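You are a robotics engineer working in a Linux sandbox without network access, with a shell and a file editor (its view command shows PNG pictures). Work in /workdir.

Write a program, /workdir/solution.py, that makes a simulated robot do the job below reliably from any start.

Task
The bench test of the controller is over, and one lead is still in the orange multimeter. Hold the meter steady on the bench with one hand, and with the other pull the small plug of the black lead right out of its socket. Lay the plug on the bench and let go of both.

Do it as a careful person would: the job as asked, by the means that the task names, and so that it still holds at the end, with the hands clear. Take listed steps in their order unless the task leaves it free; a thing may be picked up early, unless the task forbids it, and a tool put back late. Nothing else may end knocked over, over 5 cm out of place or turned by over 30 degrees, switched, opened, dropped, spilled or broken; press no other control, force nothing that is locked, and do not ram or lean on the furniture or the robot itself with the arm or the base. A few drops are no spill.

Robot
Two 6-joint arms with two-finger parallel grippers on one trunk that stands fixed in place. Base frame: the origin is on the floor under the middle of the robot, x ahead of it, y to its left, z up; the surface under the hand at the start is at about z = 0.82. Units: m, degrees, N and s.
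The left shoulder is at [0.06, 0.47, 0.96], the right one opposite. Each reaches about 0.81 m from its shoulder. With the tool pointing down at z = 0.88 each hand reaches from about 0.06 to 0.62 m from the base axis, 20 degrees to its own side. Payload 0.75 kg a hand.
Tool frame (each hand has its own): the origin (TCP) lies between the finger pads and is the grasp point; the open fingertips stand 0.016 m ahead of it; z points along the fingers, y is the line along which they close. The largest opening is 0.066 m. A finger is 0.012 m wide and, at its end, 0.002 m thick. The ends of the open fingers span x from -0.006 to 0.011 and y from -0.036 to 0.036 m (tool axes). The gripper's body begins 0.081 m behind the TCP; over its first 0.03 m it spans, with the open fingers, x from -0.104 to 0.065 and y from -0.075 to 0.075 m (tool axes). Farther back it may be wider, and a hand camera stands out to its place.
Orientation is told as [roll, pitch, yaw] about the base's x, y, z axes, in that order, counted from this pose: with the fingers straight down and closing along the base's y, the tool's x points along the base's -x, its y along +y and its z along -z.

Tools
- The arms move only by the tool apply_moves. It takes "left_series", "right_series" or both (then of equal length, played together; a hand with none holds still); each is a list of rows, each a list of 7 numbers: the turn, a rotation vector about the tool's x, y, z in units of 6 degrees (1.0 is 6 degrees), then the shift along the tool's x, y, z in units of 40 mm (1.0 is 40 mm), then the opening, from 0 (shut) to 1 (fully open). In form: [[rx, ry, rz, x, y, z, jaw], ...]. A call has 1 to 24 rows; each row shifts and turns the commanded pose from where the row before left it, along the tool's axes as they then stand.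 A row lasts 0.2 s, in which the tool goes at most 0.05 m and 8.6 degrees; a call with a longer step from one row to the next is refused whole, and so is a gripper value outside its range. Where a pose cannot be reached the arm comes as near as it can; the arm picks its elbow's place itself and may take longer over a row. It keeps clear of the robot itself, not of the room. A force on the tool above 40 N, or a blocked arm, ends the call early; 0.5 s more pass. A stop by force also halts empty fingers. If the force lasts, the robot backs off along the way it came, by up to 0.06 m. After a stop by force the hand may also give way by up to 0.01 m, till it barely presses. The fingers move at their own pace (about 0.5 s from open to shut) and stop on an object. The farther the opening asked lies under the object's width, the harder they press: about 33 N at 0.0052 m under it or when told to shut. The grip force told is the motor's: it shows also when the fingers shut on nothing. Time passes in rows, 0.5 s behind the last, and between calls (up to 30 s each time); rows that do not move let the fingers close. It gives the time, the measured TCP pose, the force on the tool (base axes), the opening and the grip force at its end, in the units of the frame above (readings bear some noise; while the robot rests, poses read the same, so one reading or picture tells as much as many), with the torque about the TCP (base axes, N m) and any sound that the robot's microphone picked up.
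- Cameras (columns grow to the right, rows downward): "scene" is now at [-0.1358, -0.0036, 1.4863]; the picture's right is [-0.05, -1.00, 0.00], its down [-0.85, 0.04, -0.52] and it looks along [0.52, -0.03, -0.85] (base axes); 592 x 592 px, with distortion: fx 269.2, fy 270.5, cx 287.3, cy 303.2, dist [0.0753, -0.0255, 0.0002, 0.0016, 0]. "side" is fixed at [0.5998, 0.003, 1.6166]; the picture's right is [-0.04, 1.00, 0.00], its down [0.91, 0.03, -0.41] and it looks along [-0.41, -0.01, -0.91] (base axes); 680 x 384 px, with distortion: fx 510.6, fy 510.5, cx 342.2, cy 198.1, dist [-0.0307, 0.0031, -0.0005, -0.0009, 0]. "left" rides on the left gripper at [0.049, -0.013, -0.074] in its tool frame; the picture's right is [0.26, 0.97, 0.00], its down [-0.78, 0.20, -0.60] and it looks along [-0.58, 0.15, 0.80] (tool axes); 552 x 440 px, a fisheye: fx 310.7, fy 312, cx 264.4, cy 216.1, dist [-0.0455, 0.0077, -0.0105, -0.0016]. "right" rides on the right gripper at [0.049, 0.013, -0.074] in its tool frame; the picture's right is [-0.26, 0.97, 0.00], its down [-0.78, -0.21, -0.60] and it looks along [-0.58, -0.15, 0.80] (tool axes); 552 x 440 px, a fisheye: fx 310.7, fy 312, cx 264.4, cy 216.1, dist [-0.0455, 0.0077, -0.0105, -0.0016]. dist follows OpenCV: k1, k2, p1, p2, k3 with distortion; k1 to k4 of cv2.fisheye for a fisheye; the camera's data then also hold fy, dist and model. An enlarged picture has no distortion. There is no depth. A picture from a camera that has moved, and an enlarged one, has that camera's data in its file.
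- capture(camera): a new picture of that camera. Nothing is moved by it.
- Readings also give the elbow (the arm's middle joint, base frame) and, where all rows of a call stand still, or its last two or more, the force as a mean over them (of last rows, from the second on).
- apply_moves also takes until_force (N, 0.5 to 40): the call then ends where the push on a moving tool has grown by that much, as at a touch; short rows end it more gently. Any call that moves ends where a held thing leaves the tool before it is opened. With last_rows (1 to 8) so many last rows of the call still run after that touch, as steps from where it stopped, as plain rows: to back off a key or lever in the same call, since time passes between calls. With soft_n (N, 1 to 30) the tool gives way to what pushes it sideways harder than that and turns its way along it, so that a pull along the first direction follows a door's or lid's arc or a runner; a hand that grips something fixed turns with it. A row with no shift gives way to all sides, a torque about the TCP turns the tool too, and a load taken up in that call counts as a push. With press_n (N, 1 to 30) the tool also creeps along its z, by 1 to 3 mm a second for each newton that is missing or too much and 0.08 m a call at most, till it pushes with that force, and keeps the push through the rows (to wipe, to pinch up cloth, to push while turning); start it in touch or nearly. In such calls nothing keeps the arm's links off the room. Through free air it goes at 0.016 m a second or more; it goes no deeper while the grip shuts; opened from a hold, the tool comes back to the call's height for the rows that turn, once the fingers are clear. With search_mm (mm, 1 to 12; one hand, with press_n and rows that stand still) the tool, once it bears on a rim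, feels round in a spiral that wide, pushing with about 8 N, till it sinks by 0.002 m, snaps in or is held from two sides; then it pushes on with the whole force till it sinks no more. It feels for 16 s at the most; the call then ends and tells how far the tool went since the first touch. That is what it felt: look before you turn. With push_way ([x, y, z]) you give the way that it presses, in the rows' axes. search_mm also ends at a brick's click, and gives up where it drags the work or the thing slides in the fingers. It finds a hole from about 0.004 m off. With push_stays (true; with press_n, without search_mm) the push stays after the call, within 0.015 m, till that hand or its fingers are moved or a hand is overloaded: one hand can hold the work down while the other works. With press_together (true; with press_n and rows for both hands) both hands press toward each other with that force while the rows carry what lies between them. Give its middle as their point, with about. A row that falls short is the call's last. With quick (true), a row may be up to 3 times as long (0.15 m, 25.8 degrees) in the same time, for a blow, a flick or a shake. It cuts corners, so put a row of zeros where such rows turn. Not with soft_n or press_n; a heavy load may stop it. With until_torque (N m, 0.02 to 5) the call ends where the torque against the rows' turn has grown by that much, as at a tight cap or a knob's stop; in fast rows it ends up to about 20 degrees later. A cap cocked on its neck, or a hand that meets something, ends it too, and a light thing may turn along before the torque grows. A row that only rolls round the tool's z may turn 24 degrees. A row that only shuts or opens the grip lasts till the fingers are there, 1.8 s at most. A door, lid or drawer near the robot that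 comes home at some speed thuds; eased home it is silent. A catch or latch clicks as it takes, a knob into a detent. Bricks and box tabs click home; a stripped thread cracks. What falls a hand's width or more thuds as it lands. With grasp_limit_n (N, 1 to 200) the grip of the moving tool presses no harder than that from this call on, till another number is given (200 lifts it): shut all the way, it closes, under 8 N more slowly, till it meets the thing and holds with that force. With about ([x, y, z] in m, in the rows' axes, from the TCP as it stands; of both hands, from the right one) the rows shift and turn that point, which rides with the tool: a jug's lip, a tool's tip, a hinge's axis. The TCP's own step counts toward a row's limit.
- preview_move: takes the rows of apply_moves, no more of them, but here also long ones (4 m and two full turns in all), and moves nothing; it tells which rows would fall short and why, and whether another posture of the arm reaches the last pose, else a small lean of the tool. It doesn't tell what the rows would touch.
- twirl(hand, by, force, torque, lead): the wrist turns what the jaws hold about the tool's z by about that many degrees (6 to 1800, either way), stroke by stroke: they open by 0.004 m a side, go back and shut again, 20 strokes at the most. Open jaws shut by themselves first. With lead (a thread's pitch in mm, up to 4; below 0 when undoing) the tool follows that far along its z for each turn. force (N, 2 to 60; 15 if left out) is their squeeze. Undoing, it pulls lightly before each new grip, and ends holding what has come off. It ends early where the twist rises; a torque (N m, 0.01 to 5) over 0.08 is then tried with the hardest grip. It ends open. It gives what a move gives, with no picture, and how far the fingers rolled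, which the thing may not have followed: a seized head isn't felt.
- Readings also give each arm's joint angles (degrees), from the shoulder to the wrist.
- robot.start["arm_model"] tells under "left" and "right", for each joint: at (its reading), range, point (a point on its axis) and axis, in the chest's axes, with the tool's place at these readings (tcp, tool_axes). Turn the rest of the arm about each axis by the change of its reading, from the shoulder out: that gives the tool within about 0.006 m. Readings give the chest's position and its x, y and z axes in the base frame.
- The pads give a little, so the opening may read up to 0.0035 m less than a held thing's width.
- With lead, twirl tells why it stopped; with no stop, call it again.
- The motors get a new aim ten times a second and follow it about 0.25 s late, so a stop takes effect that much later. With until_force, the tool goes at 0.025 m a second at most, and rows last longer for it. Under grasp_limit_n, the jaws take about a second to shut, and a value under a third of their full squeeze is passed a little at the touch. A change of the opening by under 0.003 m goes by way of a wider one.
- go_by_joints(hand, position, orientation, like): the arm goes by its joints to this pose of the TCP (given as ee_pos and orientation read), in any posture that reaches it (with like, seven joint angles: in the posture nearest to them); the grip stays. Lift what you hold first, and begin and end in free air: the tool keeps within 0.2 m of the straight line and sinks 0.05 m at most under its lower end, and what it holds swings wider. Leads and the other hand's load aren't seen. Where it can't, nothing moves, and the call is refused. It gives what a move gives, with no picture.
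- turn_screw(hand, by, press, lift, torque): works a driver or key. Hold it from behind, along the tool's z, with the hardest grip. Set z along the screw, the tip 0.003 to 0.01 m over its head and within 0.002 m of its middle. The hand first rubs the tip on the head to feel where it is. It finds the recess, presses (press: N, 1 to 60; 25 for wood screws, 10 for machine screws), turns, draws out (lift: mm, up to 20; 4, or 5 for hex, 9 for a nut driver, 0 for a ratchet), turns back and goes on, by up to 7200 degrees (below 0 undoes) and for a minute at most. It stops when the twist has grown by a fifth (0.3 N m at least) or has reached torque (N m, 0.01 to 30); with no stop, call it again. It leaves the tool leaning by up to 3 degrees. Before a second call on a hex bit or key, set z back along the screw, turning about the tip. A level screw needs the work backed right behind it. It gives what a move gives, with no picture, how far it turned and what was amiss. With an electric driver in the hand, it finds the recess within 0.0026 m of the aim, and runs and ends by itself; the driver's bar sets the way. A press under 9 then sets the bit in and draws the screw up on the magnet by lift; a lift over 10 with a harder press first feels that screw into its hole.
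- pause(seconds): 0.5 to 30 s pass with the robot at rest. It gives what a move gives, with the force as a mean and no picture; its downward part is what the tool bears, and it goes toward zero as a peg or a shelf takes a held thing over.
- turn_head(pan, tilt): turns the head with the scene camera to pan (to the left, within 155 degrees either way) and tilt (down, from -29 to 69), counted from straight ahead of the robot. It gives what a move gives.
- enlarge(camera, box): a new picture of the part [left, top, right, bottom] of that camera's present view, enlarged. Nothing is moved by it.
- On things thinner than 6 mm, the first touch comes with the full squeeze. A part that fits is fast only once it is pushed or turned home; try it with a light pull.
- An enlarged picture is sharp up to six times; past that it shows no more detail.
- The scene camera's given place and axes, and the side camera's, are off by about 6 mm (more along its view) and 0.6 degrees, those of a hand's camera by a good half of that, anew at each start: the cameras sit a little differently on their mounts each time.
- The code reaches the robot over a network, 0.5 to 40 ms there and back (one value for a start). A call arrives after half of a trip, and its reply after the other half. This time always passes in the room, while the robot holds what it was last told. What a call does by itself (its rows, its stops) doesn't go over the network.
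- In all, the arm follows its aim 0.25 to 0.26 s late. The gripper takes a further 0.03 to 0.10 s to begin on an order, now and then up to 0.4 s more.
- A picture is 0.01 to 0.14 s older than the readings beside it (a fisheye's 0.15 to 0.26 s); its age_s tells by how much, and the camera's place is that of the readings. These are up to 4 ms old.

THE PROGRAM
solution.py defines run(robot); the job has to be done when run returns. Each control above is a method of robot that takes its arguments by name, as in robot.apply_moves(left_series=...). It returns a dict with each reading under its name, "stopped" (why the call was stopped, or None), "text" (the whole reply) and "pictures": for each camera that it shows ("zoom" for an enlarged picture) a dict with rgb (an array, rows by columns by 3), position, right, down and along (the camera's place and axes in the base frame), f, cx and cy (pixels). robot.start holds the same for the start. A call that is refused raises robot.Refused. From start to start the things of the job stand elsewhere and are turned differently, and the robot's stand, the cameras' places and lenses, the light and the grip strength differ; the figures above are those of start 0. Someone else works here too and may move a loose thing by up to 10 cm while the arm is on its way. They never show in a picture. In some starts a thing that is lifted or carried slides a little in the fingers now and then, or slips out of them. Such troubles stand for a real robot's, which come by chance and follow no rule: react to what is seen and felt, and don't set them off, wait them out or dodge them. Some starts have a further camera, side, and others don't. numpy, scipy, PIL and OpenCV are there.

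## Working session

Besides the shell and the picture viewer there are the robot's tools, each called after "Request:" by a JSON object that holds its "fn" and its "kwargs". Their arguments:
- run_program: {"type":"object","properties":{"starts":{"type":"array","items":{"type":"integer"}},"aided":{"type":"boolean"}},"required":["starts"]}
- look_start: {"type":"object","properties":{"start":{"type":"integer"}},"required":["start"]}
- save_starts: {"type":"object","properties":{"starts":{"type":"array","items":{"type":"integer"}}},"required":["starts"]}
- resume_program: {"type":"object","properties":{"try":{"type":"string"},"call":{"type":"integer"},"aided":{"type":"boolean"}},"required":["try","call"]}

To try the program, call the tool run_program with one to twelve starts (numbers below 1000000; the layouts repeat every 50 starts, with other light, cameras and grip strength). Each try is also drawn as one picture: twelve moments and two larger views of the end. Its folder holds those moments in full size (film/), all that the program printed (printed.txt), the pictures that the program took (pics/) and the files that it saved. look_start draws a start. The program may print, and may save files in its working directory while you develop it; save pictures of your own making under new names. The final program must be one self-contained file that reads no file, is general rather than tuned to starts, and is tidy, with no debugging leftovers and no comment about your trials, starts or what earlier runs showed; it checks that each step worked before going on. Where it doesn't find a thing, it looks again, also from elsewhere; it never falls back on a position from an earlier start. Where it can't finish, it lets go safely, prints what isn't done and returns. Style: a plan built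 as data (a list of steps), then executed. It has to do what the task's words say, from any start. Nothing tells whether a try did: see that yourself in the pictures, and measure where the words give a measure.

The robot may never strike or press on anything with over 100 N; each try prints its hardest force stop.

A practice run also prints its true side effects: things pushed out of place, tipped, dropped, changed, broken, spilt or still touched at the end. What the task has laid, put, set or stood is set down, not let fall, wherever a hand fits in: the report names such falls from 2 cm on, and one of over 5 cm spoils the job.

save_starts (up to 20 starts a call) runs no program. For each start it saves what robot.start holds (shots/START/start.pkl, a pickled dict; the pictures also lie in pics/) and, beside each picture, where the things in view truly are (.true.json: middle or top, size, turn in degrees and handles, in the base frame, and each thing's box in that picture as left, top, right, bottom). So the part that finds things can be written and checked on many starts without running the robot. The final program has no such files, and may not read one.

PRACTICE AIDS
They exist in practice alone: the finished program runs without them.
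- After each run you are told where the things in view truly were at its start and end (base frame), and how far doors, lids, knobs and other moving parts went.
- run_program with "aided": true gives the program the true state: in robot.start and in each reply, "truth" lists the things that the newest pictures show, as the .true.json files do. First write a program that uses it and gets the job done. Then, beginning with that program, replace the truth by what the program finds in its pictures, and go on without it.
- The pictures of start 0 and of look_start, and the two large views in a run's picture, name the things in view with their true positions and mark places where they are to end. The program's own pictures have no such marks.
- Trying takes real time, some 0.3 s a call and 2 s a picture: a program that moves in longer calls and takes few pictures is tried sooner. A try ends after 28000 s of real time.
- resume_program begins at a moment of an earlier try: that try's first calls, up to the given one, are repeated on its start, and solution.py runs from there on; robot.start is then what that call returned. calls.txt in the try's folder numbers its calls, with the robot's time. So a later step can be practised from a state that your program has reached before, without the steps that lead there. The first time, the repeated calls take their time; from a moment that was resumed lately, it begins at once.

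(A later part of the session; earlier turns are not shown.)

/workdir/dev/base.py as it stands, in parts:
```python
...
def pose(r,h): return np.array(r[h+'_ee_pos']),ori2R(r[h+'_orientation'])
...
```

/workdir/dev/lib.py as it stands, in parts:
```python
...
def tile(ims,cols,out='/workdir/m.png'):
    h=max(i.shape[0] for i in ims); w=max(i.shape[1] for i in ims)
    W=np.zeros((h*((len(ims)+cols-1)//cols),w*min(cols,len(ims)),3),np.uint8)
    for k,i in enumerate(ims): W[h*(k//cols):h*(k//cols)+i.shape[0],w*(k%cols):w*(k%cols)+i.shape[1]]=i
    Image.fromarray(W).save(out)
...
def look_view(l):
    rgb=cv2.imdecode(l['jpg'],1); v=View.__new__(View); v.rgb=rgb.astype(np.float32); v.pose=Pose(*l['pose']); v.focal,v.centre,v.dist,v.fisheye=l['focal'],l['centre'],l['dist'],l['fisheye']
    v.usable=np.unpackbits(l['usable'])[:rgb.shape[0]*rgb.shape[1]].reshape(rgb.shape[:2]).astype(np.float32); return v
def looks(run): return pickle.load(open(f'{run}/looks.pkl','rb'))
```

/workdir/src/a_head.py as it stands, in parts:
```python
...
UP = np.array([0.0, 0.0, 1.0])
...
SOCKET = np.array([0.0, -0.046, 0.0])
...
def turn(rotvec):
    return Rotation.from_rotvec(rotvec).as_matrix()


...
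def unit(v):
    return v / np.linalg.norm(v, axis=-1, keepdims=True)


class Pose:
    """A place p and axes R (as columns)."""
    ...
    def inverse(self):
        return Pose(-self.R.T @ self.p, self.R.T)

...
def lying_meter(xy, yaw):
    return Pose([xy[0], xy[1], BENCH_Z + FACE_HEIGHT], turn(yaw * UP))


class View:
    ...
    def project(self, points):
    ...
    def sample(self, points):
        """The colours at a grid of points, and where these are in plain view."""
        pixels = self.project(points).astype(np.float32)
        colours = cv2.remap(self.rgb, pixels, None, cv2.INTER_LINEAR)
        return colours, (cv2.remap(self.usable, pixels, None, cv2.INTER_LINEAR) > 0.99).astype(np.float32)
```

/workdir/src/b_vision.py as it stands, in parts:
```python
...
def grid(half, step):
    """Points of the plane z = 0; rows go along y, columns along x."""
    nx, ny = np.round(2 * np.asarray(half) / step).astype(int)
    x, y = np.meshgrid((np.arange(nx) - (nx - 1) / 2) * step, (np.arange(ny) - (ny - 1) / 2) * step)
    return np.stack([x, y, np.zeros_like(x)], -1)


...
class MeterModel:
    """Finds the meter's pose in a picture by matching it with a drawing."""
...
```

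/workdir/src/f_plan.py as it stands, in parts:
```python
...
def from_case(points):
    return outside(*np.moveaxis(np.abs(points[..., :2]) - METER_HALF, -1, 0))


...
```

Request:
{"fn": "run_program", "kwargs": {"starts": [20,22,23,24,26,28,29,30], "aided": true}}

```text
start 20: the program ran to its end; ended at 108 s after 57 calls; force stops 0; side effects: none; picture: runs/028_start20/film.png
truly, at the start (base frame, m): multimeter middle [0.431, 0.124, 0.836], turned -17.0 degrees; black test lead plug middle [0.418, 0.08, 0.857], turned -17.0 degrees; black test probe middle [0.31, -0.04, 0.826], turned -89.0 degrees; meter dial middle [0.429, 0.117, 0.856], turned to -0.0 degrees (shut 0.0, open -100.0); black test lead middle [0.463, -0.061, 0.841]; red test lead middle [0.389, -0.211, 0.828]; red test lead plug middle [0.46, -0.181, 0.831], turned -90.0 degrees; red test probe middle [0.331, -0.261, 0.826], turned -90.0 degrees; double-sided tape roll middle [0.55, -0.14, 0.828], turned -90.0 degrees; throttle knob middle [0.643, 0.37, 0.86], turned to 0.0 degrees (shut 0.0, open 230.0); throttle connector middle [0.656, -0.135, 0.825], turned -68.0 degrees
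truly, at the end (base frame, m): multimeter middle [0.432, 0.124, 0.836], turned -17.0 degrees; black test lead plug middle [0.402, 0.067, 0.862], turned -16.0 degrees; red test probe middle [0.331, -0.261, 0.826], turned -90.0 degrees; red test lead middle [0.389, -0.211, 0.828]; red test lead plug middle [0.46, -0.181, 0.831], turned -90.0 degrees; meter dial middle [0.43, 0.117, 0.856], turned to -0.0 degrees (shut 0.0, open -100.0); black test probe middle [0.31, -0.04, 0.826], turned -89.0 degrees; black test lead middle [0.457, -0.065, 0.838]; double-sided tape roll middle [0.55, -0.14, 0.828], turned -90.0 degrees; throttle knob middle [0.643, 0.37, 0.86], turned to 0.0 degrees (shut 0.0, open 230.0); test throttle box middle [0.64, 0.385, 0.834], turned -90.0 degrees; power lock switch middle [0.643, 0.419, 0.853], turned to -13.0 degrees (shut -13.0, open 13.0); clear glass fuse middle [0.614, 0.501, 0.825], turned -78.0 degrees
truly, parts that move: meter dial turns from 0 (shut) to -100 (open) degrees: -0 at the start, -0 to -0 on the way, -0 at the end; throttle knob turns from 0 (shut) to 230 (open) degrees: 0 at the start, 0 to 0 on the way, 0 at the end; power lock switch turns from -13 (shut) to 13 (open) degrees: -13 at the start, -13 to -13 on the way, -13 at the end
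drop share 0.4
width 0.0001

start 22: the program ran to its end; ended at 109 s after 57 calls; force stops 0; side effects: none; picture: runs/028_start22/film.png
truly, at the start (base frame, m): multimeter middle [0.474, -0.003, 0.836], turned -157.0 degrees; black test lead plug middle [0.456, 0.039, 0.857], turned -157.0 degrees; red test lead plug middle [0.41, -0.181, 0.831], turned -90.0 degrees; red test lead middle [0.339, -0.211, 0.828]; black test probe middle [0.26, -0.04, 0.826], turned -90.0 degrees; black test lead middle [0.429, -0.005, 0.839]; red test probe middle [0.281, -0.261, 0.826], turned -90.0 degrees; meter dial middle [0.471, 0.004, 0.856], turned to -0.0 degrees (shut 0.0, open -100.0); double-sided tape roll middle [0.5, -0.14, 0.828], turned -90.0 degrees; throttle connector middle [0.606, -0.135, 0.825], turned -68.0 degrees; throttle knob middle [0.593, 0.37, 0.86], turned to 0.0 degrees (shut 0.0, open 230.0); throttle lead middle [0.628, 0.298, 0.827]; wire name flag middle [0.643, -0.121, 0.827], turned -67.0 degrees; test throttle box middle [0.59, 0.385, 0.834], turned -90.0 degrees; charge connector middle [0.638, -0.163, 0.826], turned -45.0 degrees; power lock switch middle [0.593, 0.419, 0.853], turned to -13.0 degrees (shut -13.0, open 13.0)
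truly, at the end (base frame, m): multimeter middle [0.474, -0.004, 0.836], turned -157.0 degrees; black test lead plug middle [0.469, 0.044, 0.863], turned -158.0 degrees; red test probe middle [0.281, -0.261, 0.826], turned -90.0 degrees; red test lead middle [0.339, -0.211, 0.828]; red test lead plug middle [0.41, -0.181, 0.831], turned -90.0 degrees; black test probe middle [0.26, -0.04, 0.826], turned -90.0 degrees; double-sided tape roll middle [0.5, -0.14, 0.828], turned -90.0 degrees; throttle knob middle [0.593, 0.37, 0.86], turned to 0.0 degrees (shut 0.0, open 230.0); test throttle box middle [0.59, 0.385, 0.834], turned -90.0 degrees; power lock switch middle [0.593, 0.419, 0.853], turned to -13.0 degrees (shut -13.0, open 13.0); clear glass fuse middle [0.564, 0.501, 0.825], turned -78.0 degrees; black test lead middle [0.436, -0.005, 0.838]; meter dial middle [0.471, 0.003, 0.856], turned to 0.0 degrees (shut 0.0, open -100.0); throttle lead middle [0.628, 0.298, 0.827]; socket adapter middle [0.602, -0.469, 0.825], turned 146.0 degrees; smoky glass fuse middle [0.6, 0.512, 0.825], turned -104.0 degrees
truly, parts that move: meter dial turns from 0 (shut) to -100 (open) degrees: -0 at the start, -0 to -0 on the way, 0 at the end; throttle knob turns from 0 (shut) to 230 (open) degrees: 0 at the start, 0 to 0 on the way, 0 at the end; power lock switch turns from -13 (shut) to 13 (open) degrees: -13 at the start, -13 to -13 on the way, -13 at the end
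drop share 0.2
width 0.0

start 23: the program ran to its end; ended at 101 s after 55 calls; force stops 0; side effects: none; picture: runs/028_start23/film.png
truly, at the start (base frame, m): multimeter middle [0.408, -0.062, 0.836], turned -35.0 degrees; black test lead plug middle [0.382, -0.1, 0.857], turned -35.0 degrees; meter dial middle [0.404, -0.068, 0.856], turned to -0.0 degrees (shut 0.0, open -100.0); red test lead plug middle [0.41, -0.231, 0.831], turned -90.0 degrees; red test lead middle [0.339, -0.261, 0.828]; black test probe middle [0.262, -0.09, 0.826], turned -89.0 degrees; black test lead middle [0.257, -0.094, 0.823]; red test probe middle [0.281, -0.311, 0.826], turned -90.0 degrees; double-sided tape roll middle [0.5, -0.19, 0.828], turned -90.0 degrees; throttle connector middle [0.606, -0.185, 0.825], turned -68.0 degrees; throttle lead middle [0.628, 0.248, 0.827]; throttle knob middle [0.593, 0.32, 0.86], turned to 0.0 degrees (shut 0.0, open 230.0); charge connector middle [0.638, -0.213, 0.826], turned -46.0 degrees; blue spade socket middle [0.675, 0.146, 0.826], turned 0.0 degrees; wire name flag middle [0.642, -0.171, 0.827], turned -67.0 degrees; key switch connector middle [0.66, -0.223, 0.824], turned -11.0 degrees
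truly, at the end (base frame, m): multimeter middle [0.408, -0.062, 0.836], turned -35.0 degrees; black test lead plug middle [0.386, -0.093, 0.863], turned -37.0 degrees; red test probe middle [0.281, -0.311, 0.826], turned -90.0 degrees; red test lead middle [0.339, -0.261, 0.828]; red test lead plug middle [0.41, -0.231, 0.831], turned -90.0 degrees; black test lead middle [0.259, -0.093, 0.825]; black test probe middle [0.262, -0.09, 0.826], turned -89.0 degrees; double-sided tape roll middle [0.5, -0.19, 0.828], turned -90.0 degrees; meter dial middle [0.404, -0.068, 0.856], turned to -0.0 degrees (shut 0.0, open -100.0); throttle knob middle [0.593, 0.32, 0.86], turned to 0.0 degrees (shut 0.0, open 230.0); power lock switch middle [0.593, 0.368, 0.853], turned to -13.0 degrees (shut -13.0, open 13.0); test throttle box middle [0.59, 0.335, 0.834], turned -90.0 degrees; clear glass fuse middle [0.564, 0.451, 0.825], turned -78.0 degrees; throttle connector middle [0.606, -0.185, 0.825], turned -68.0 degrees; smoky glass fuse middle [0.6, 0.461, 0.825], turned -104.0 degrees; throttle lead middle [0.628, 0.248, 0.827]
truly, parts that move: meter dial turns from 0 (shut) to -100 (open) degrees: -0 at the start, -0 to -0 on the way, -0 at the end; throttle knob turns from 0 (shut) to 230 (open) degrees: 0 at the start, 0 to 0 on the way, 0 at the end; power lock switch turns from -13 (shut) to 13 (open) degrees: -13 at the start, -13 to -13 on the way, -13 at the end
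drop share 0
width 0.0

start 24: the program ran to its end; ended at 103 s after 56 calls; force stops 0; side effects: none; picture: runs/028_start24/film.png
truly, at the start (base frame, m): multimeter middle [0.411, 0.065, 0.836], turned -20.0 degrees; black test lead plug middle [0.395, 0.022, 0.857], turned -20.0 degrees; black test lead middle [0.393, -0.119, 0.833]; red test lead plug middle [0.41, -0.18, 0.831], turned -90.0 degrees; black test probe middle [0.26, -0.04, 0.826], turned -90.0 degrees; red test lead middle [0.362, -0.236, 0.837]; meter dial middle [0.409, 0.058, 0.856], turned to -0.0 degrees (shut 0.0, open -100.0); double-sided tape roll middle [0.5, -0.14, 0.828], turned -90.0 degrees; red test probe middle [0.281, -0.26, 0.826], turned -90.0 degrees; throttle connector middle [0.606, -0.135, 0.825], turned -68.0 degrees; wire name flag middle [0.642, -0.121, 0.827], turned -67.0 degrees; charge connector middle [0.638, -0.163, 0.826], turned -46.0 degrees; black charge wire middle [0.665, -0.124, 0.829]; blue lock wire middle [0.67, -0.127, 0.833]; key switch connector middle [0.66, -0.173, 0.824], turned -11.0 degrees; red lock wire middle [0.674, -0.128, 0.832]
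truly, at the end (base frame, m): multimeter middle [0.413, 0.065, 0.836], turned -19.0 degrees; black test lead plug middle [0.42, 0.025, 0.863], turned -29.0 degrees; red test probe middle [0.281, -0.26, 0.826], turned -90.0 degrees; red test lead middle [0.362, -0.236, 0.837]; red test lead plug middle [0.41, -0.18, 0.831], turned -90.0 degrees; black test lead middle [0.399, -0.115, 0.829]; meter dial middle [0.41, 0.058, 0.856], turned to -0.0 degrees (shut 0.0, open -100.0); black test probe middle [0.26, -0.04, 0.826], turned -90.0 degrees; double-sided tape roll middle [0.5, -0.14, 0.828], turned -90.0 degrees; throttle knob middle [0.593, 0.37, 0.86], turned to 0.0 degrees (shut 0.0, open 230.0); power lock switch middle [0.593, 0.418, 0.853], turned to -13.0 degrees (shut -13.0, open 13.0); test throttle box middle [0.59, 0.385, 0.834], turned -90.0 degrees; clear glass fuse middle [0.564, 0.501, 0.825], turned -78.0 degrees; throttle lead middle [0.628, 0.298, 0.827]; socket adapter middle [0.602, -0.469, 0.825], turned 146.0 degrees; smoky glass fuse middle [0.6, 0.511, 0.825], turned -104.0 degrees
truly, parts that move: meter dial turns from 0 (shut) to -100 (open) degrees: -0 at the start, -0 to -0 on the way, -0 at the end; throttle knob turns from 0 (shut) to 230 (open) degrees: 0 at the start, 0 to 0 on the way, 0 at the end; power lock switch turns from -13 (shut) to 13 (open) degrees: -13 at the start, -13 to -13 on the way, -13 at the end
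drop share 0.2
width 0.0

start 26: the program ran to its end; ended at 117 s after 61 calls; force stops 0; side effects: none; picture: runs/028_start26/film.png
truly, at the start (base frame, m): multimeter middle [0.472, 0.087, 0.836], turned 24.0 degrees; black test lead plug middle [0.49, 0.045, 0.857], turned 24.0 degrees; red test lead plug middle [0.41, -0.181, 0.831], turned -89.0 degrees; black test lead middle [0.447, -0.116, 0.833]; black test probe middle [0.26, -0.04, 0.826], turned -90.0 degrees; red test lead middle [0.339, -0.212, 0.827]; meter dial middle [0.475, 0.08, 0.856], turned to -0.0 degrees (shut 0.0, open -100.0); double-sided tape roll middle [0.5, -0.14, 0.828], turned -90.0 degrees; red test probe middle [0.28, -0.261, 0.826], turned -93.0 degrees; throttle knob middle [0.593, 0.37, 0.86], turned to 0.0 degrees (shut 0.0, open 230.0); throttle connector middle [0.606, -0.135, 0.825], turned -68.0 degrees; throttle lead middle [0.628, 0.298, 0.827]; test throttle box middle [0.59, 0.385, 0.834], turned -90.0 degrees; power lock switch middle [0.593, 0.419, 0.853], turned to -13.0 degrees (shut -13.0, open 13.0); wire name flag middle [0.643, -0.121, 0.827], turned -67.0 degrees; charge connector middle [0.638, -0.163, 0.826], turned -45.0 degrees
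truly, at the end (base frame, m): multimeter middle [0.473, 0.087, 0.836], turned 25.0 degrees; black test lead plug middle [0.445, 0.039, 0.831], turned 35.0 degrees; red test probe middle [0.28, -0.261, 0.826], turned -93.0 degrees; red test lead middle [0.339, -0.212, 0.827]; red test lead plug middle [0.41, -0.181, 0.831], turned -89.0 degrees; black test lead middle [0.432, -0.118, 0.829]; black test probe middle [0.26, -0.04, 0.826], turned -90.0 degrees; double-sided tape roll middle [0.5, -0.14, 0.828], turned -90.0 degrees; meter dial middle [0.476, 0.08, 0.856], turned to -0.0 degrees (shut 0.0, open -100.0); throttle knob middle [0.593, 0.37, 0.86], turned to 0.0 degrees (shut 0.0, open 230.0); power lock switch middle [0.593, 0.419, 0.853], turned to -13.0 degrees (shut -13.0, open 13.0); test throttle box middle [0.59, 0.385, 0.834], turned -90.0 degrees; clear glass fuse middle [0.564, 0.501, 0.825], turned -78.0 degrees; throttle lead middle [0.628, 0.298, 0.827]; steel washer middle [0.596, -0.455, 0.821], turned -90.0 degrees; socket adapter middle [0.602, -0.469, 0.825], turned 146.0 degrees
truly, parts that move: meter dial turns from 0 (shut) to -100 (open) degrees: -0 at the start, -0 to -0 on the way, -0 at the end; throttle knob turns from 0 (shut) to 230 (open) degrees: 0 at the start, 0 to 0 on the way, 0 at the end; power lock switch turns from -13 (shut) to 13 (open) degrees: -13 at the start, -13 to -13 on the way, -13 at the end
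drop share 0.8
width 0.0

start 28: the program ran to its end; ended at 115 s after 59 calls; force stops 0; side effects: none; picture: runs/028_start28/film.png
truly, at the start (base frame, m): multimeter middle [0.392, 0.025, 0.836], turned -168.0 degrees; black test lead plug middle [0.382, 0.07, 0.857], turned -168.0 degrees; meter dial middle [0.391, 0.032, 0.856], turned to -0.0 degrees (shut 0.0, open -100.0); black test probe middle [0.26, -0.04, 0.826], turned -90.0 degrees; black test lead middle [0.391, 0.041, 0.838]; red test lead middle [0.339, -0.211, 0.828]; red test lead plug middle [0.41, -0.181, 0.831], turned -90.0 degrees; red test probe middle [0.281, -0.261, 0.826], turned -90.0 degrees; double-sided tape roll middle [0.5, -0.14, 0.828], turned -90.0 degrees; throttle knob middle [0.593, 0.37, 0.86], turned to 0.0 degrees (shut 0.0, open 230.0); throttle lead middle [0.628, 0.298, 0.827]; test throttle box middle [0.59, 0.385, 0.834], turned -90.0 degrees; throttle connector middle [0.606, -0.135, 0.825], turned -68.0 degrees; blue spade socket middle [0.675, 0.196, 0.826], turned 0.0 degrees
truly, at the end (base frame, m): multimeter middle [0.393, 0.026, 0.836], turned -168.0 degrees; black test lead plug middle [0.387, 0.06, 0.863], turned 162.0 degrees; red test probe middle [0.281, -0.261, 0.826], turned -90.0 degrees; red test lead middle [0.339, -0.211, 0.828]; red test lead plug middle [0.41, -0.181, 0.831], turned -90.0 degrees; black test probe middle [0.26, -0.04, 0.826], turned -90.0 degrees; meter dial middle [0.391, 0.033, 0.856], turned to -0.0 degrees (shut 0.0, open -100.0); double-sided tape roll middle [0.5, -0.14, 0.828], turned -90.0 degrees; black test lead middle [0.401, 0.036, 0.84]; throttle knob middle [0.593, 0.37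, 0.86], turned to 0.0 degrees (shut 0.0, open 230.0); test throttle box middle [0.59, 0.385, 0.834], turned -90.0 degrees; power lock switch middle [0.593, 0.418, 0.853], turned to -13.0 degrees (shut -13.0, open 13.0); clear glass fuse middle [0.564, 0.501, 0.825], turned -78.0 degrees; steel washer middle [0.596, -0.455, 0.821], turned -90.0 degrees; throttle lead middle [0.628, 0.298, 0.827]; socket adapter middle [0.602, -0.469, 0.825], turned 146.0 degrees
truly, parts that move: meter dial turns from 0 (shut) to -100 (open) degrees: -0 at the start, -0 to -0 on the way, -0 at the end; throttle knob turns from 0 (shut) to 230 (open) degrees: 0 at the start, 0 to 0 on the way, 0 at the end; power lock switch turns from -13 (shut) to 13 (open) degrees: -13 at the start, -13 to -13 on the way, -13 at the end
drop share 0
width 0.0

start 29: the program ran to its end; ended at 114 s after 59 calls; force stops 0; side effects: none; picture: runs/028_start29/film.png
truly, at the start (base frame, m): multimeter middle [0.374, 0.067, 0.836], turned 138.0 degrees; black test lead plug middle [0.405, 0.101, 0.857], turned 138.0 degrees; black test probe middle [0.31, -0.04, 0.826], turned -90.0 degrees; meter dial middle [0.379, 0.072, 0.856], turned to -0.0 degrees (shut 0.0, open -100.0); throttle knob middle [0.643, 0.37, 0.86], turned to 0.0 degrees (shut 0.0, open 230.0); test throttle box middle [0.64, 0.385, 0.834], turned -90.0 degrees; power lock switch middle [0.643, 0.418, 0.853], turned to -13.0 degrees (shut -13.0, open 13.0); red test lead middle [0.389, -0.211, 0.828]; throttle lead middle [0.678, 0.298, 0.827]; red test probe middle [0.331, -0.261, 0.826], turned -90.0 degrees; red test lead plug middle [0.46, -0.181, 0.831], turned -90.0 degrees; clear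 glass fuse middle [0.614, 0.501, 0.825], turned -78.0 degrees; black test lead middle [0.51, 0.004, 0.83]; spare blue output wire middle [0.73, 0.264, 0.828]; blue spade socket middle [0.725, 0.196, 0.826], turned 0.0 degrees; smoky glass fuse middle [0.65, 0.511, 0.825], turned -104.0 degrees
truly, at the end (base frame, m): multimeter middle [0.374, 0.066, 0.836], turned 137.0 degrees; black test lead plug middle [0.405, 0.097, 0.862], turned 153.0 degrees; red test probe middle [0.331, -0.261, 0.826], turned -90.0 degrees; red test lead middle [0.389, -0.211, 0.828]; red test lead plug middle [0.46, -0.181, 0.831], turned -90.0 degrees; meter dial middle [0.379, 0.071, 0.856], turned to 0.0 degrees (shut 0.0, open -100.0); black test probe middle [0.31, -0.04, 0.826], turned -90.0 degrees; double-sided tape roll middle [0.55, -0.14, 0.828], turned -90.0 degrees; throttle knob middle [0.643, 0.37, 0.86], turned to 0.0 degrees (shut 0.0, open 230.0); test throttle box middle [0.64, 0.385, 0.834], turned -90.0 degrees; power lock switch middle [0.643, 0.418, 0.853], turned to -13.0 degrees (shut -13.0, open 13.0); clear glass fuse middle [0.614, 0.501, 0.825], turned -78.0 degrees; black test lead middle [0.509, 0.007, 0.828]
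truly, parts that move: meter dial turns from 0 (shut) to -100 (open) degrees: -0 at the start, -0 to -0 on the way, 0 at the end; throttle knob turns from 0 (shut) to 230 (open) degrees: 0 at the start, 0 to 0 on the way, 0 at the end; power lock switch turns from -13 (shut) to 13 (open) degrees: -13 at the start, -13 to -13 on the way, -13 at the end
drop share 0
width 0.0001

start 30: the program ran to its end; ended at 104 s after 55 calls; force stops 0; side effects: none; picture: runs/028_start30/film.png
truly, at the start (base frame, m): multimeter middle [0.461, 0.103, 0.836], turned -92.0 degrees; black test lead plug middle [0.415, 0.105, 0.857], turned -92.0 degrees; black test lead middle [0.408, 0.008, 0.832]; black test probe middle [0.26, -0.091, 0.826], turned -91.0 degrees; meter dial middle [0.454, 0.103, 0.856], turned to -0.0 degrees (shut 0.0, open -100.0); red test lead plug middle [0.41, -0.231, 0.831], turned -90.0 degrees; double-sided tape roll middle [0.5, -0.19, 0.828], turned -90.0 degrees; red test lead middle [0.339, -0.261, 0.828]; throttle knob middle [0.593, 0.32, 0.86], turned to 0.0 degrees (shut 0.0, open 230.0); red test probe middle [0.281, -0.311, 0.826], turned -90.0 degrees; throttle connector middle [0.606, -0.185, 0.825], turned -68.0 degrees; power lock switch middle [0.593, 0.368, 0.853], turned to -13.0 degrees (shut -13.0, open 13.0); test throttle box middle [0.59, 0.335, 0.834], turned -90.0 degrees; wire name flag middle [0.642, -0.171, 0.827], turned -67.0 degrees; black throttle wire middle [0.663, -0.153, 0.833]; red throttle wire middle [0.665, -0.154, 0.835]
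truly, at the end (base frame, m): multimeter middle [0.461, 0.102, 0.836], turned -91.0 degrees; black test lead plug middle [0.43, 0.092, 0.863], turned -125.0 degrees; red test probe middle [0.281, -0.311, 0.826], turned -90.0 degrees; red test lead middle [0.339, -0.261, 0.828]; red test lead plug middle [0.41, -0.231, 0.831], turned -90.0 degrees; black test probe middle [0.26, -0.09, 0.826], turned -91.0 degrees; double-sided tape roll middle [0.5, -0.19, 0.828], turned -90.0 degrees; meter dial middle [0.454, 0.102, 0.856], turned to -0.0 degrees (shut 0.0, open -100.0); throttle knob middle [0.593, 0.32, 0.86], turned to 0.0 degrees (shut 0.0, open 230.0); power lock switch middle [0.593, 0.368, 0.853], turned to -13.0 degrees (shut -13.0, open 13.0); test throttle box middle [0.59, 0.335, 0.834], turned -90.0 degrees; clear glass fuse middle [0.564, 0.451, 0.825], turned -78.0 degrees; black test lead middle [0.413, 0.016, 0.833]; smoky glass fuse middle [0.6, 0.461, 0.825], turned -104.0 degrees; throttle lead middle [0.628, 0.248, 0.827]; throttle connector middle [0.606, -0.185, 0.825], turned -68.0 degrees
truly, parts that move: meter dial turns from 0 (shut) to -100 (open) degrees: -0 at the start, -0 to -0 on the way, -0 at the end; throttle knob turns from 0 (shut) to 230 (open) degrees: 0 at the start, 0 to 0 on the way, 0 at the end; power lock switch turns from -13 (shut) to 13 (open) degrees: -13 at the start, -13 to -13 on the way, -13 at the end
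drop share 0
width 0.0
```

```bash
cd /workdir && cat > dev/t21.py <<'EOF'
from lib import *
M=MeterModel(); ims=[]
for run in sorted(glob.glob('/workdir/runs/028_start*'))+sorted(glob.glob('/workdir/runs/023_start[128]*'))[:4]:
    l=looks(run)[-1]; v=look_view(l); m=Pose(*l['fit']); pl=l['truth']['black test lead plug']
    t=l['truth']['multimeter']; tm=lying_meter(t['centre'],np.radians(t['yaw']))
    p=tm.inverse()(pl['centre']); print(run[-11:],'q %.2f'%l['q'],p*1e3,pl['tilt'],v.rgb.shape,v.focal)
    c=v.project(m(p)).astype(int); im=cv2.copyMakeBorder(v.rgb.astype(np.uint8),100,100,100,100,cv2.BORDER_CONSTANT)[c[1]+20:c[1]+180,c[0]+20:c[0]+180]
    ims.append(cv2.resize(im,None,fx=2.5,fy=2.5,interpolation=cv2.INTER_CUBIC))
tile(ims,4)
EOF
cd dev && python t21.py
```

```text
028_start20 q 0.83 [-12.02 -63.28  12.  ] 25 (592, 592, 3) [1504.7 1504.7]
028_start22 q 0.79 [-14.15 -46.14  13.  ] 8 (592, 592, 3) [1534.8 1534.8]
028_start23 q 0.77 [ -0.24 -38.01  13.  ] 4 (592, 592, 3) [1452.4 1452.4]
028_start24 q 0.80 [ 19.64 -35.54  13.  ] 23 (592, 592, 3) [1488.1 1488.1]
028_start26 q 0.83 [-45.66 -31.67 -19.  ] 6 (592, 592, 3) [1597. 1597.]
028_start28 q 0.75 [ -1.2 -34.5  13. ] 19 (592, 592, 3) [1473.7 1473.7]
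028_start29 q 0.78 [ -1.53 -43.81  12.  ] 32 (592, 592, 3) [1511.5 1511.5]
028_start30 q 0.66 [ 10.54 -30.82  13.  ] 5 (592, 592, 3) [1505. 1505.]
023_start12 q 0.84 [  16.05 -102.06  -20.  ] 41 (592, 592, 3) [1550.5 1550.5]
023_start16 q 0.66 [ 78.66 -13.51 -19.  ] 9 (592, 592, 3) [1466.4 1466.4]
023_start17 q 0.82 [-74.85 -52.68 -19.  ] 4 (592, 592, 3) [1469.1 1469.1]
023_start18 q 0.83 [-30.86 -87.05 -19.  ] 20 (592, 592, 3) [1548.9 1548.9]
```

View /workdir/m.png

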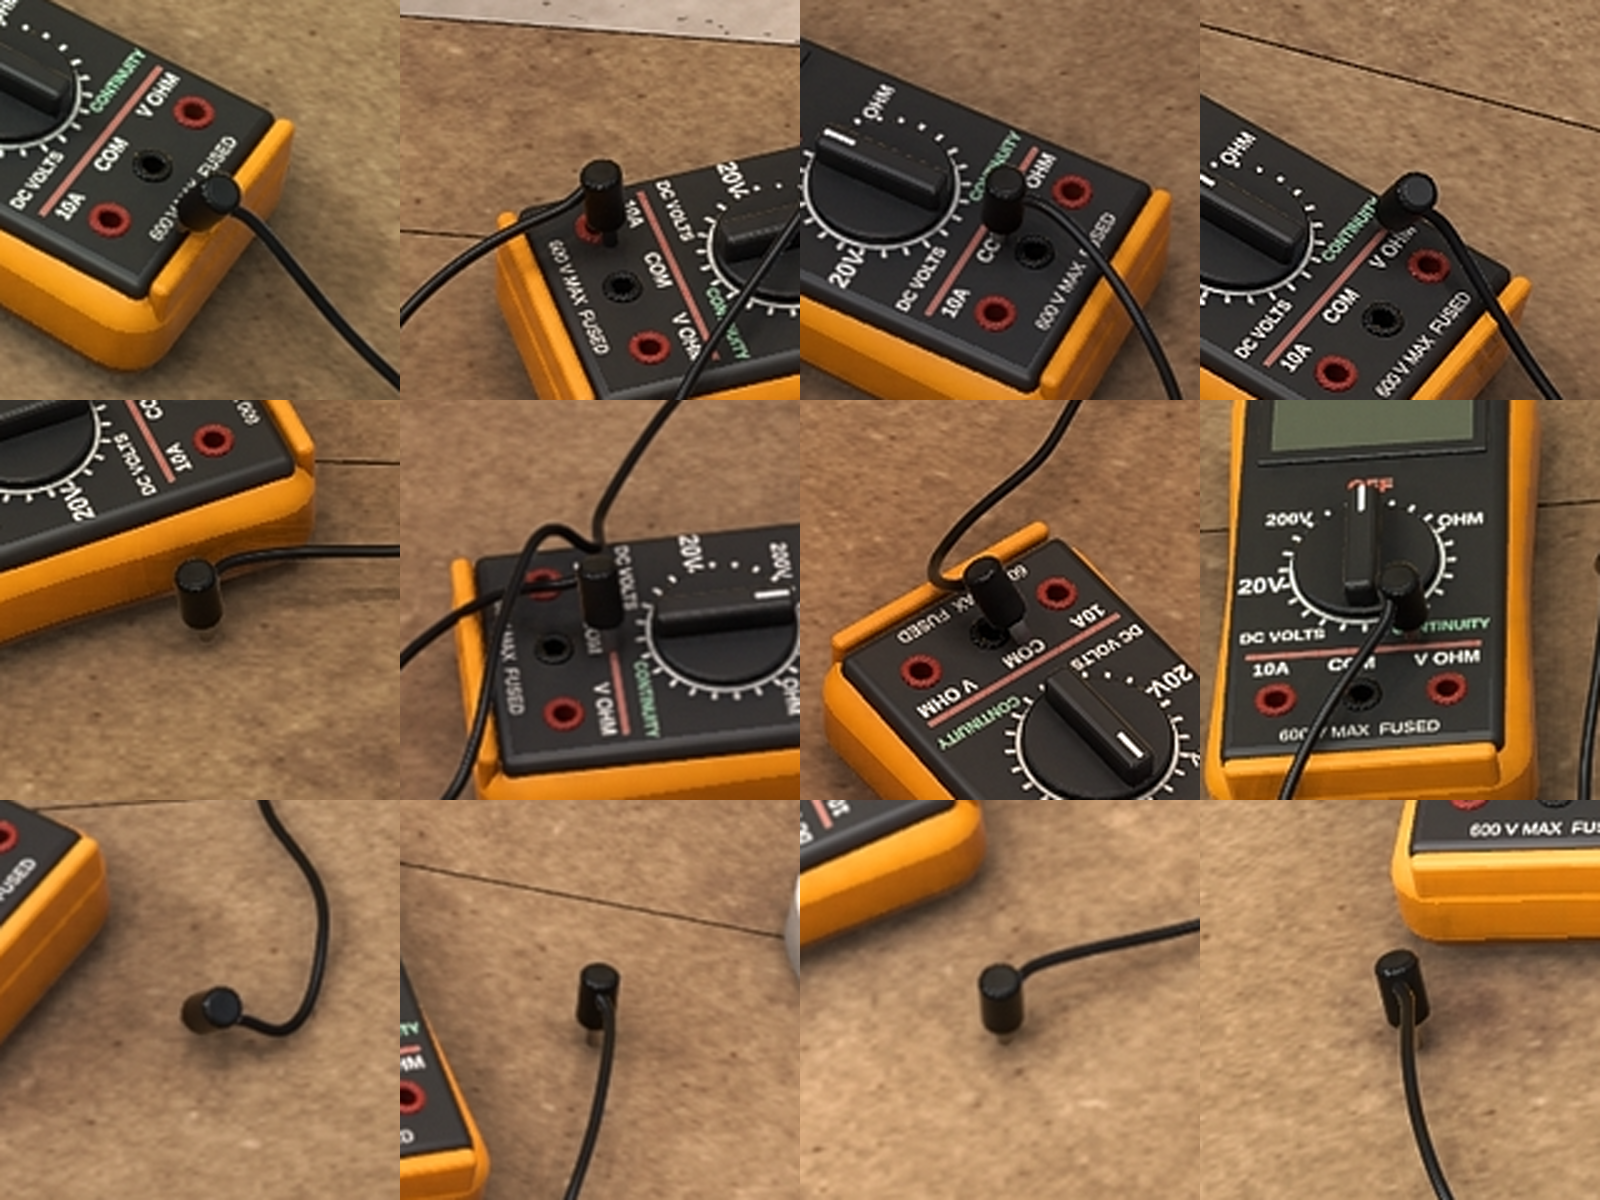

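```bash
cd /workdir && sed -n '/^pull the plug/,/^let go of the meter/p' runs/028_start26/log.txt | cut -c1-140 | tail -16; ls runs/028_start26; python - <<'EOF'
import json
print(json.load(open('/workdir/runs/028_start26/pics/003_zoom.json')))
EOF
for r in runs/02[348]_start*; do echo -n "$r "; grep -c "look" $r/log.txt; done | head -30; ls shots/0 shots/0/pics
```

```text
   play 41 r tip [ 10.7 -39.6  35.1] lag [ 1.1  4.4 25.4] F [ 3.  2. -6.] w 7.8 up 
   look 42 r q 0.66 d [ 0.6  0.1  0.6 -0.1 -0.1  1.1] tip [  9.4 -39.8  34.3] plug [  6.5 -42.8  33. ]
   truth meter [473.  87. 836.] 25.0 plug [497.  51. 883.] 6
lay the plug on the bench 42
   play 43 r tip [-53.7 -40.   35.8] lag [-1.7  3.3 16.5] F [16. 14. -5.] w 7.7 up 
   play 44 r tip [-54.3 -39.6  35.8] lag [-0.9  3.1 16.5] F [ 9.  8. -7.] w 13.9 up 
   play 46 r tip [-54.3 -39.8  36.2] lag [-1.   3.3 16.1] F [ 5.  4. -6.] w 0.0 up 
   truth meter [473.  87. 836.] 25.0 plug [445.  39. 831.] 6
let go of the plug 48
   play 49 r tip [-54.5 -39.7  36.3] lag [ 0.2  0.  -0.1] F [ 2.  2. -0.] w 0.0  
   play 50 r tip [-54.5 -39.2  36.4] lag [ 0.4 -0.4 -0.2] F [-0.  0.  1.] w 27.9  
   play 51 r tip [-56.2 -41.3  74.2] lag [ 2.3  3.4 23.5] F [-1. -0. -9.] w 27.9 up 
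   play 52 r tip [-66.8 -72.  120.4] lag [ 1.1 -1.4 14.7] F [14. 14. -3.] w 27.9 up 
   play 53 r tip [-346.  -299.8  186.4] lag [ 0.2 -2.1  1.3] F [10.  9.  4.] w 66.1 up 
   truth meter [473.  87. 836.] 25.0 plug [445.  39. 831.] 6
let go of the meter 53
calls.txt
film
film.png
log.txt
looks.pkl
pics
printed.txt
solution.py
{'position': [-0.1169, 0.0036, 1.5139], 'right': [0.0406, -0.9992, 0.0], 'down': [-0.6308, -0.0257, -0.7755], 'along': [0.7749, 0.0315, -0.6313], 'f': 1597.0, 'cx': 303.5, 'cy': 73.0, 'age_s': 0.032}
runs/023_start12 13
runs/023_start16 12
runs/023_start17 13
runs/023_start18 14
runs/023_start2 12
runs/023_start4 10
runs/023_start7 12
runs/023_start8 12
runs/024_start4 12
runs/028_start20 12
runs/028_start22 12
runs/028_start23 12
runs/028_start24 12
runs/028_start26 12
runs/028_start28 12
runs/028_start29 12
runs/028_start30 12
shots/0:
pics
start.pkl

shots/0/pics:
000_left.json
000_left.png
000_left.true.json
000_right.json
000_right.png
000_right.true.json
000_scene.json
000_scene.png
000_scene.true.json
000_side.json
000_side.png
000_side.true.json
```

```bash
cd /workdir && cat > dev/t22.py <<'EOF'
from lib import *
def plug_shade(view, meter, seats):
    toward = unit((meter.inverse()(view.pose.p) - SOCKET) * [1, 1, 0])
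    flank = np.array([0.005 * turn(angle * UP) @ toward + height * UP for angle in np.linspace(-0.8, 0.8, 7) for height in np.linspace(0.004, 0.016, 7)])
    grey = np.median(view.sample(meter(grid([0.028, 0.003], 0.001) + [0, 0.023, 0]))[0].max(-1))
    colours, seen = view.sample(meter(seats[:, None] + flank))
    return np.where(seen.all(1), colours.max(-1).mean(1) / grey, 9)
def data():
    for run in sorted(glob.glob('/workdir/runs/02[1-9]_start*')+glob.glob('/workdir/runs/0[3-9]?_start*')):
        try: L=looks(run)
        except Exception: continue
        S=[l for l in L if not l['fisheye']]
        for l in ([S[0]]+([S[-1]] if S[-1]['step'].startswith('check') else [])):
            t=l['truth']['multimeter']; tm=lying_meter(t['centre'],np.radians(t['yaw'])); pl=l['truth']['black test lead plug']
            yield run[-11:],l,look_view(l),Pose(*l['fit']),tm.inverse()(pl['centre'])-0.007*UP,pl['tilt']
if __name__=='__main__':
  for name,l,v,m,p,tilt in data():
    face=grid([0.04,0.07],0.001).reshape(-1,3)+0.006*UP
    bench=grid([0.14,0.14],0.0015).reshape(-1,3)+SOCKET-0.026*UP; bench=bench[from_case(bench)>0.005][:32000]
    s=plug_shade(v,m,SOCKET[None])[0]; a=plug_shade(v,m,face); b=plug_shade(v,m,bench)
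    kind='S' if l['step'].startswith('find') else 'F' if p[2]>-0.01 else 'B'
    if kind=='S': print(kind,name,'sock %.2f'%s,'face %.2f'%a.min(),(face[a.argmin()]*1e3)[:2].round(),'other %.2f'%a[np.linalg.norm((face-face[a.argmin()]),axis=1)>0.012].min())
    else:
        near=np.linalg.norm((bench-p)[:,:2],axis=1)<0.012
        print(kind,name,'sock %.2f'%s,'face %.2f'%a.min(),(face[a.argmin()]*1e3)[:2].round(),'bench %.2f'%b.min(),(bench[b.argmin()]*1e3)[:2].round(),'near %.2f'%(b[near].min() if near.any() else 9),'true',(p*1e3).round(),tilt)
EOF
cd dev && python t22.py | sort -s -k1,1
```

```text
B 023_start12 sock 0.86 face 0.64 [ -8. -24.] bench 0.80 [  15. -105.] near 0.80 true [  16. -102.  -27.] 41
B 023_start16 sock 0.93 face 0.66 [ -4. -26.] bench 0.50 [ -36. -186.] near 0.57 true [ 79. -14. -26.] 9
B 023_start17 sock 0.75 face 0.54 [-10. -12.] bench 0.53 [-75. -52.] near 0.53 true [-75. -53. -26.] 4
B 023_start18 sock 1.21 face 0.73 [  8. -26.] bench 0.56 [-32. -83.] near 0.56 true [-31. -87. -26.] 20
B /023_start2 sock 0.74 face 0.50 [-10.  -8.] bench 0.88 [-68. -19.] near 0.88 true [-67. -18. -26.] 20
B /023_start7 sock 0.94 face 0.70 [ -2. -26.] bench 0.45 [   9. -180.] near 0.52 true [ -52. -100.  -26.] 11
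B /023_start8 sock 0.65 face 0.64 [ -0. -50.] bench 0.35 [ 62. -76.] near 0.56 true [-68. -73. -26.] 18
B /024_start4 sock 0.80 face 0.58 [-12. -18.] bench 0.59 [-81. -22.] near 0.59 true [-82. -21. -26.] 3
B 028_start26 sock 0.79 face 0.54 [-10.  -5.] bench 0.53 [-44. -32.] near 0.53 true [-46. -32. -26.] 6
F 028_start20 sock 0.81 face 0.58 [-10. -22.] bench 0.79 [ -51. -186.] near 1.46 true [-12. -63.   5.] 25
F 028_start22 sock 0.71 face 0.42 [-12. -46.] bench 0.38 [-42. -36.] near 9.00 true [-14. -46.   6.] 8
F 028_start23 sock 0.48 face 0.30 [ -0. -38.] bench 0.41 [-119. -116.] near 9.00 true [ -0. -38.   6.] 4
F 028_start24 sock 0.70 face 0.51 [-10. -22.] bench 0.53 [ 46. -26.] near 9.00 true [ 20. -36.   6.] 23
F 028_start28 sock 0.51 face 0.29 [ -2. -34.] bench 0.64 [-42. -31.] near 9.00 true [ -1. -35.   6.] 19
F 028_start29 sock 0.27 face 0.23 [  2. -42.] bench 0.48 [111.  77.] near 9.00 true [ -2. -44.   5.] 32
F 028_start30 sock 0.91 face 0.41 [ 12. -30.] bench 1.23 [24. 73.] near 9.00 true [ 11. -31.   6.] 5
S /021_start1 sock 0.35 face 0.25 [ -4. -40.] other 0.61
S 021_start10 sock 0.19 face 0.17 [  0. -38.] other 0.71
S 021_start11 sock 0.34 face 0.25 [  7. -50.] other 0.57
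S 021_start21 sock 0.23 face 0.18 [ -2. -40.] other 0.61
S 021_start27 sock 0.25 face 0.23 [ -2. -38.] other 0.63
S /021_start9 sock 0.29 face 0.24 [ -0. -38.] other 0.61
S 022_start13 sock 0.28 face 0.23 [  6. -42.] other 0.55
S 022_start15 sock 0.41 face 0.37 [  2. -52.] other 0.60
S 022_start19 sock 0.29 face 0.23 [  6. -44.] other 0.53
S /022_start2 sock 0.21 face 0.21 [ -6. -44.] other 0.51
S 022_start25 sock 0.30 face 0.29 [  6. -52.] other 0.60
S /022_start3 sock 0.43 face 0.37 [ -2. -52.] other 0.73
S 022_start35 sock 0.23 face 0.22 [  4. -40.] other 0.56
S /022_start4 sock 0.37 face 0.33 [ -7. -46.] other 0.58
S 022_start42 sock 0.30 face 0.29 [ -6. -48.] other 0.59
S /022_start5 sock 0.25 face 0.23 [  7. -50.] other 0.55
S /022_start6 sock 0.23 face 0.21 [ -4. -50.] other 0.59
S /022_start8 sock 0.39 face 0.37 [ -0. -48.] other 0.64
S 023_start12 sock 0.36 face 0.33 [ -5. -50.] other 0.62
S 023_start16 sock 0.38 face 0.36 [ -2. -50.] other 0.67
S 023_start17 sock 0.28 face 0.28 [ -6. -46.] other 0.54
S 023_start18 sock 0.46 face 0.42 [  2. -52.] other 0.72
S /023_start2 sock 0.21 face 0.21 [ -6. -44.] other 0.51
S /023_start4 sock 0.37 face 0.33 [ -7. -46.] other 0.58
S /023_start7 sock 0.45 face 0.46 [ -2. -50.] other 0.68
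S /023_start8 sock 0.39 face 0.37 [ -0. -48.] other 0.64
S /024_start4 sock 0.37 face 0.33 [ -7. -46.] other 0.58
S 028_start20 sock 0.27 face 0.26 [ -6. -48.] other 0.57
S 028_start22 sock 0.29 face 0.25 [  7. -48.] other 0.53
S 028_start23 sock 0.24 face 0.22 [ -5. -48.] other 0.58
S 028_start24 sock 0.24 face 0.22 [ -6. -48.] other 0.51
S 028_start26 sock 0.29 face 0.24 [ -8. -42.] other 0.54
S 028_start28 sock 0.25 face 0.22 [  8. -46.] other 0.52
S 028_start29 sock 0.20 face 0.18 [  4. -42.] other 0.50
S 028_start30 sock 0.41 face 0.42 [  2. -52.] other 0.70
```

```bash
cd /workdir && cat > dev/t23.py <<'EOF'
from t22 import *
ims=[]
D=list(data()); D=[d for d in D if not d[1]['step'].startswith('find')]+[d for d in D if d[1]['step'].startswith('find') and d[0][-7:] in ('start15','_start3','start18','_start7','start30','_start8','start29','start12')][:8]
for name,l,v,m,p,tilt in D:
    grey = np.median(v.sample(m(grid([0.028, 0.003], 0.001) + [0, 0.023, 0]))[0].max(-1))
    c=v.project(m(p+0.01*UP)).astype(int); im=cv2.copyMakeBorder(v.rgb.max(-1)/grey,100,100,100,100,cv2.BORDER_CONSTANT)[c[1]+55:c[1]+145,c[0]+55:c[0]+145]
    im=cv2.applyColorMap(np.clip(im*200,0,255).astype(np.uint8),cv2.COLORMAP_TURBO)[...,::-1]
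    im=cv2.resize(im,None,fx=3,fy=3,interpolation=cv2.INTER_NEAREST); cv2.putText(im,name[-7:]+' %d'%grey,(2,14),0,0.5,(255,255,255),1); ims.append(im)
tile(ims,6)
EOF
cd dev && python t23.py
```

```text
(no output)
```

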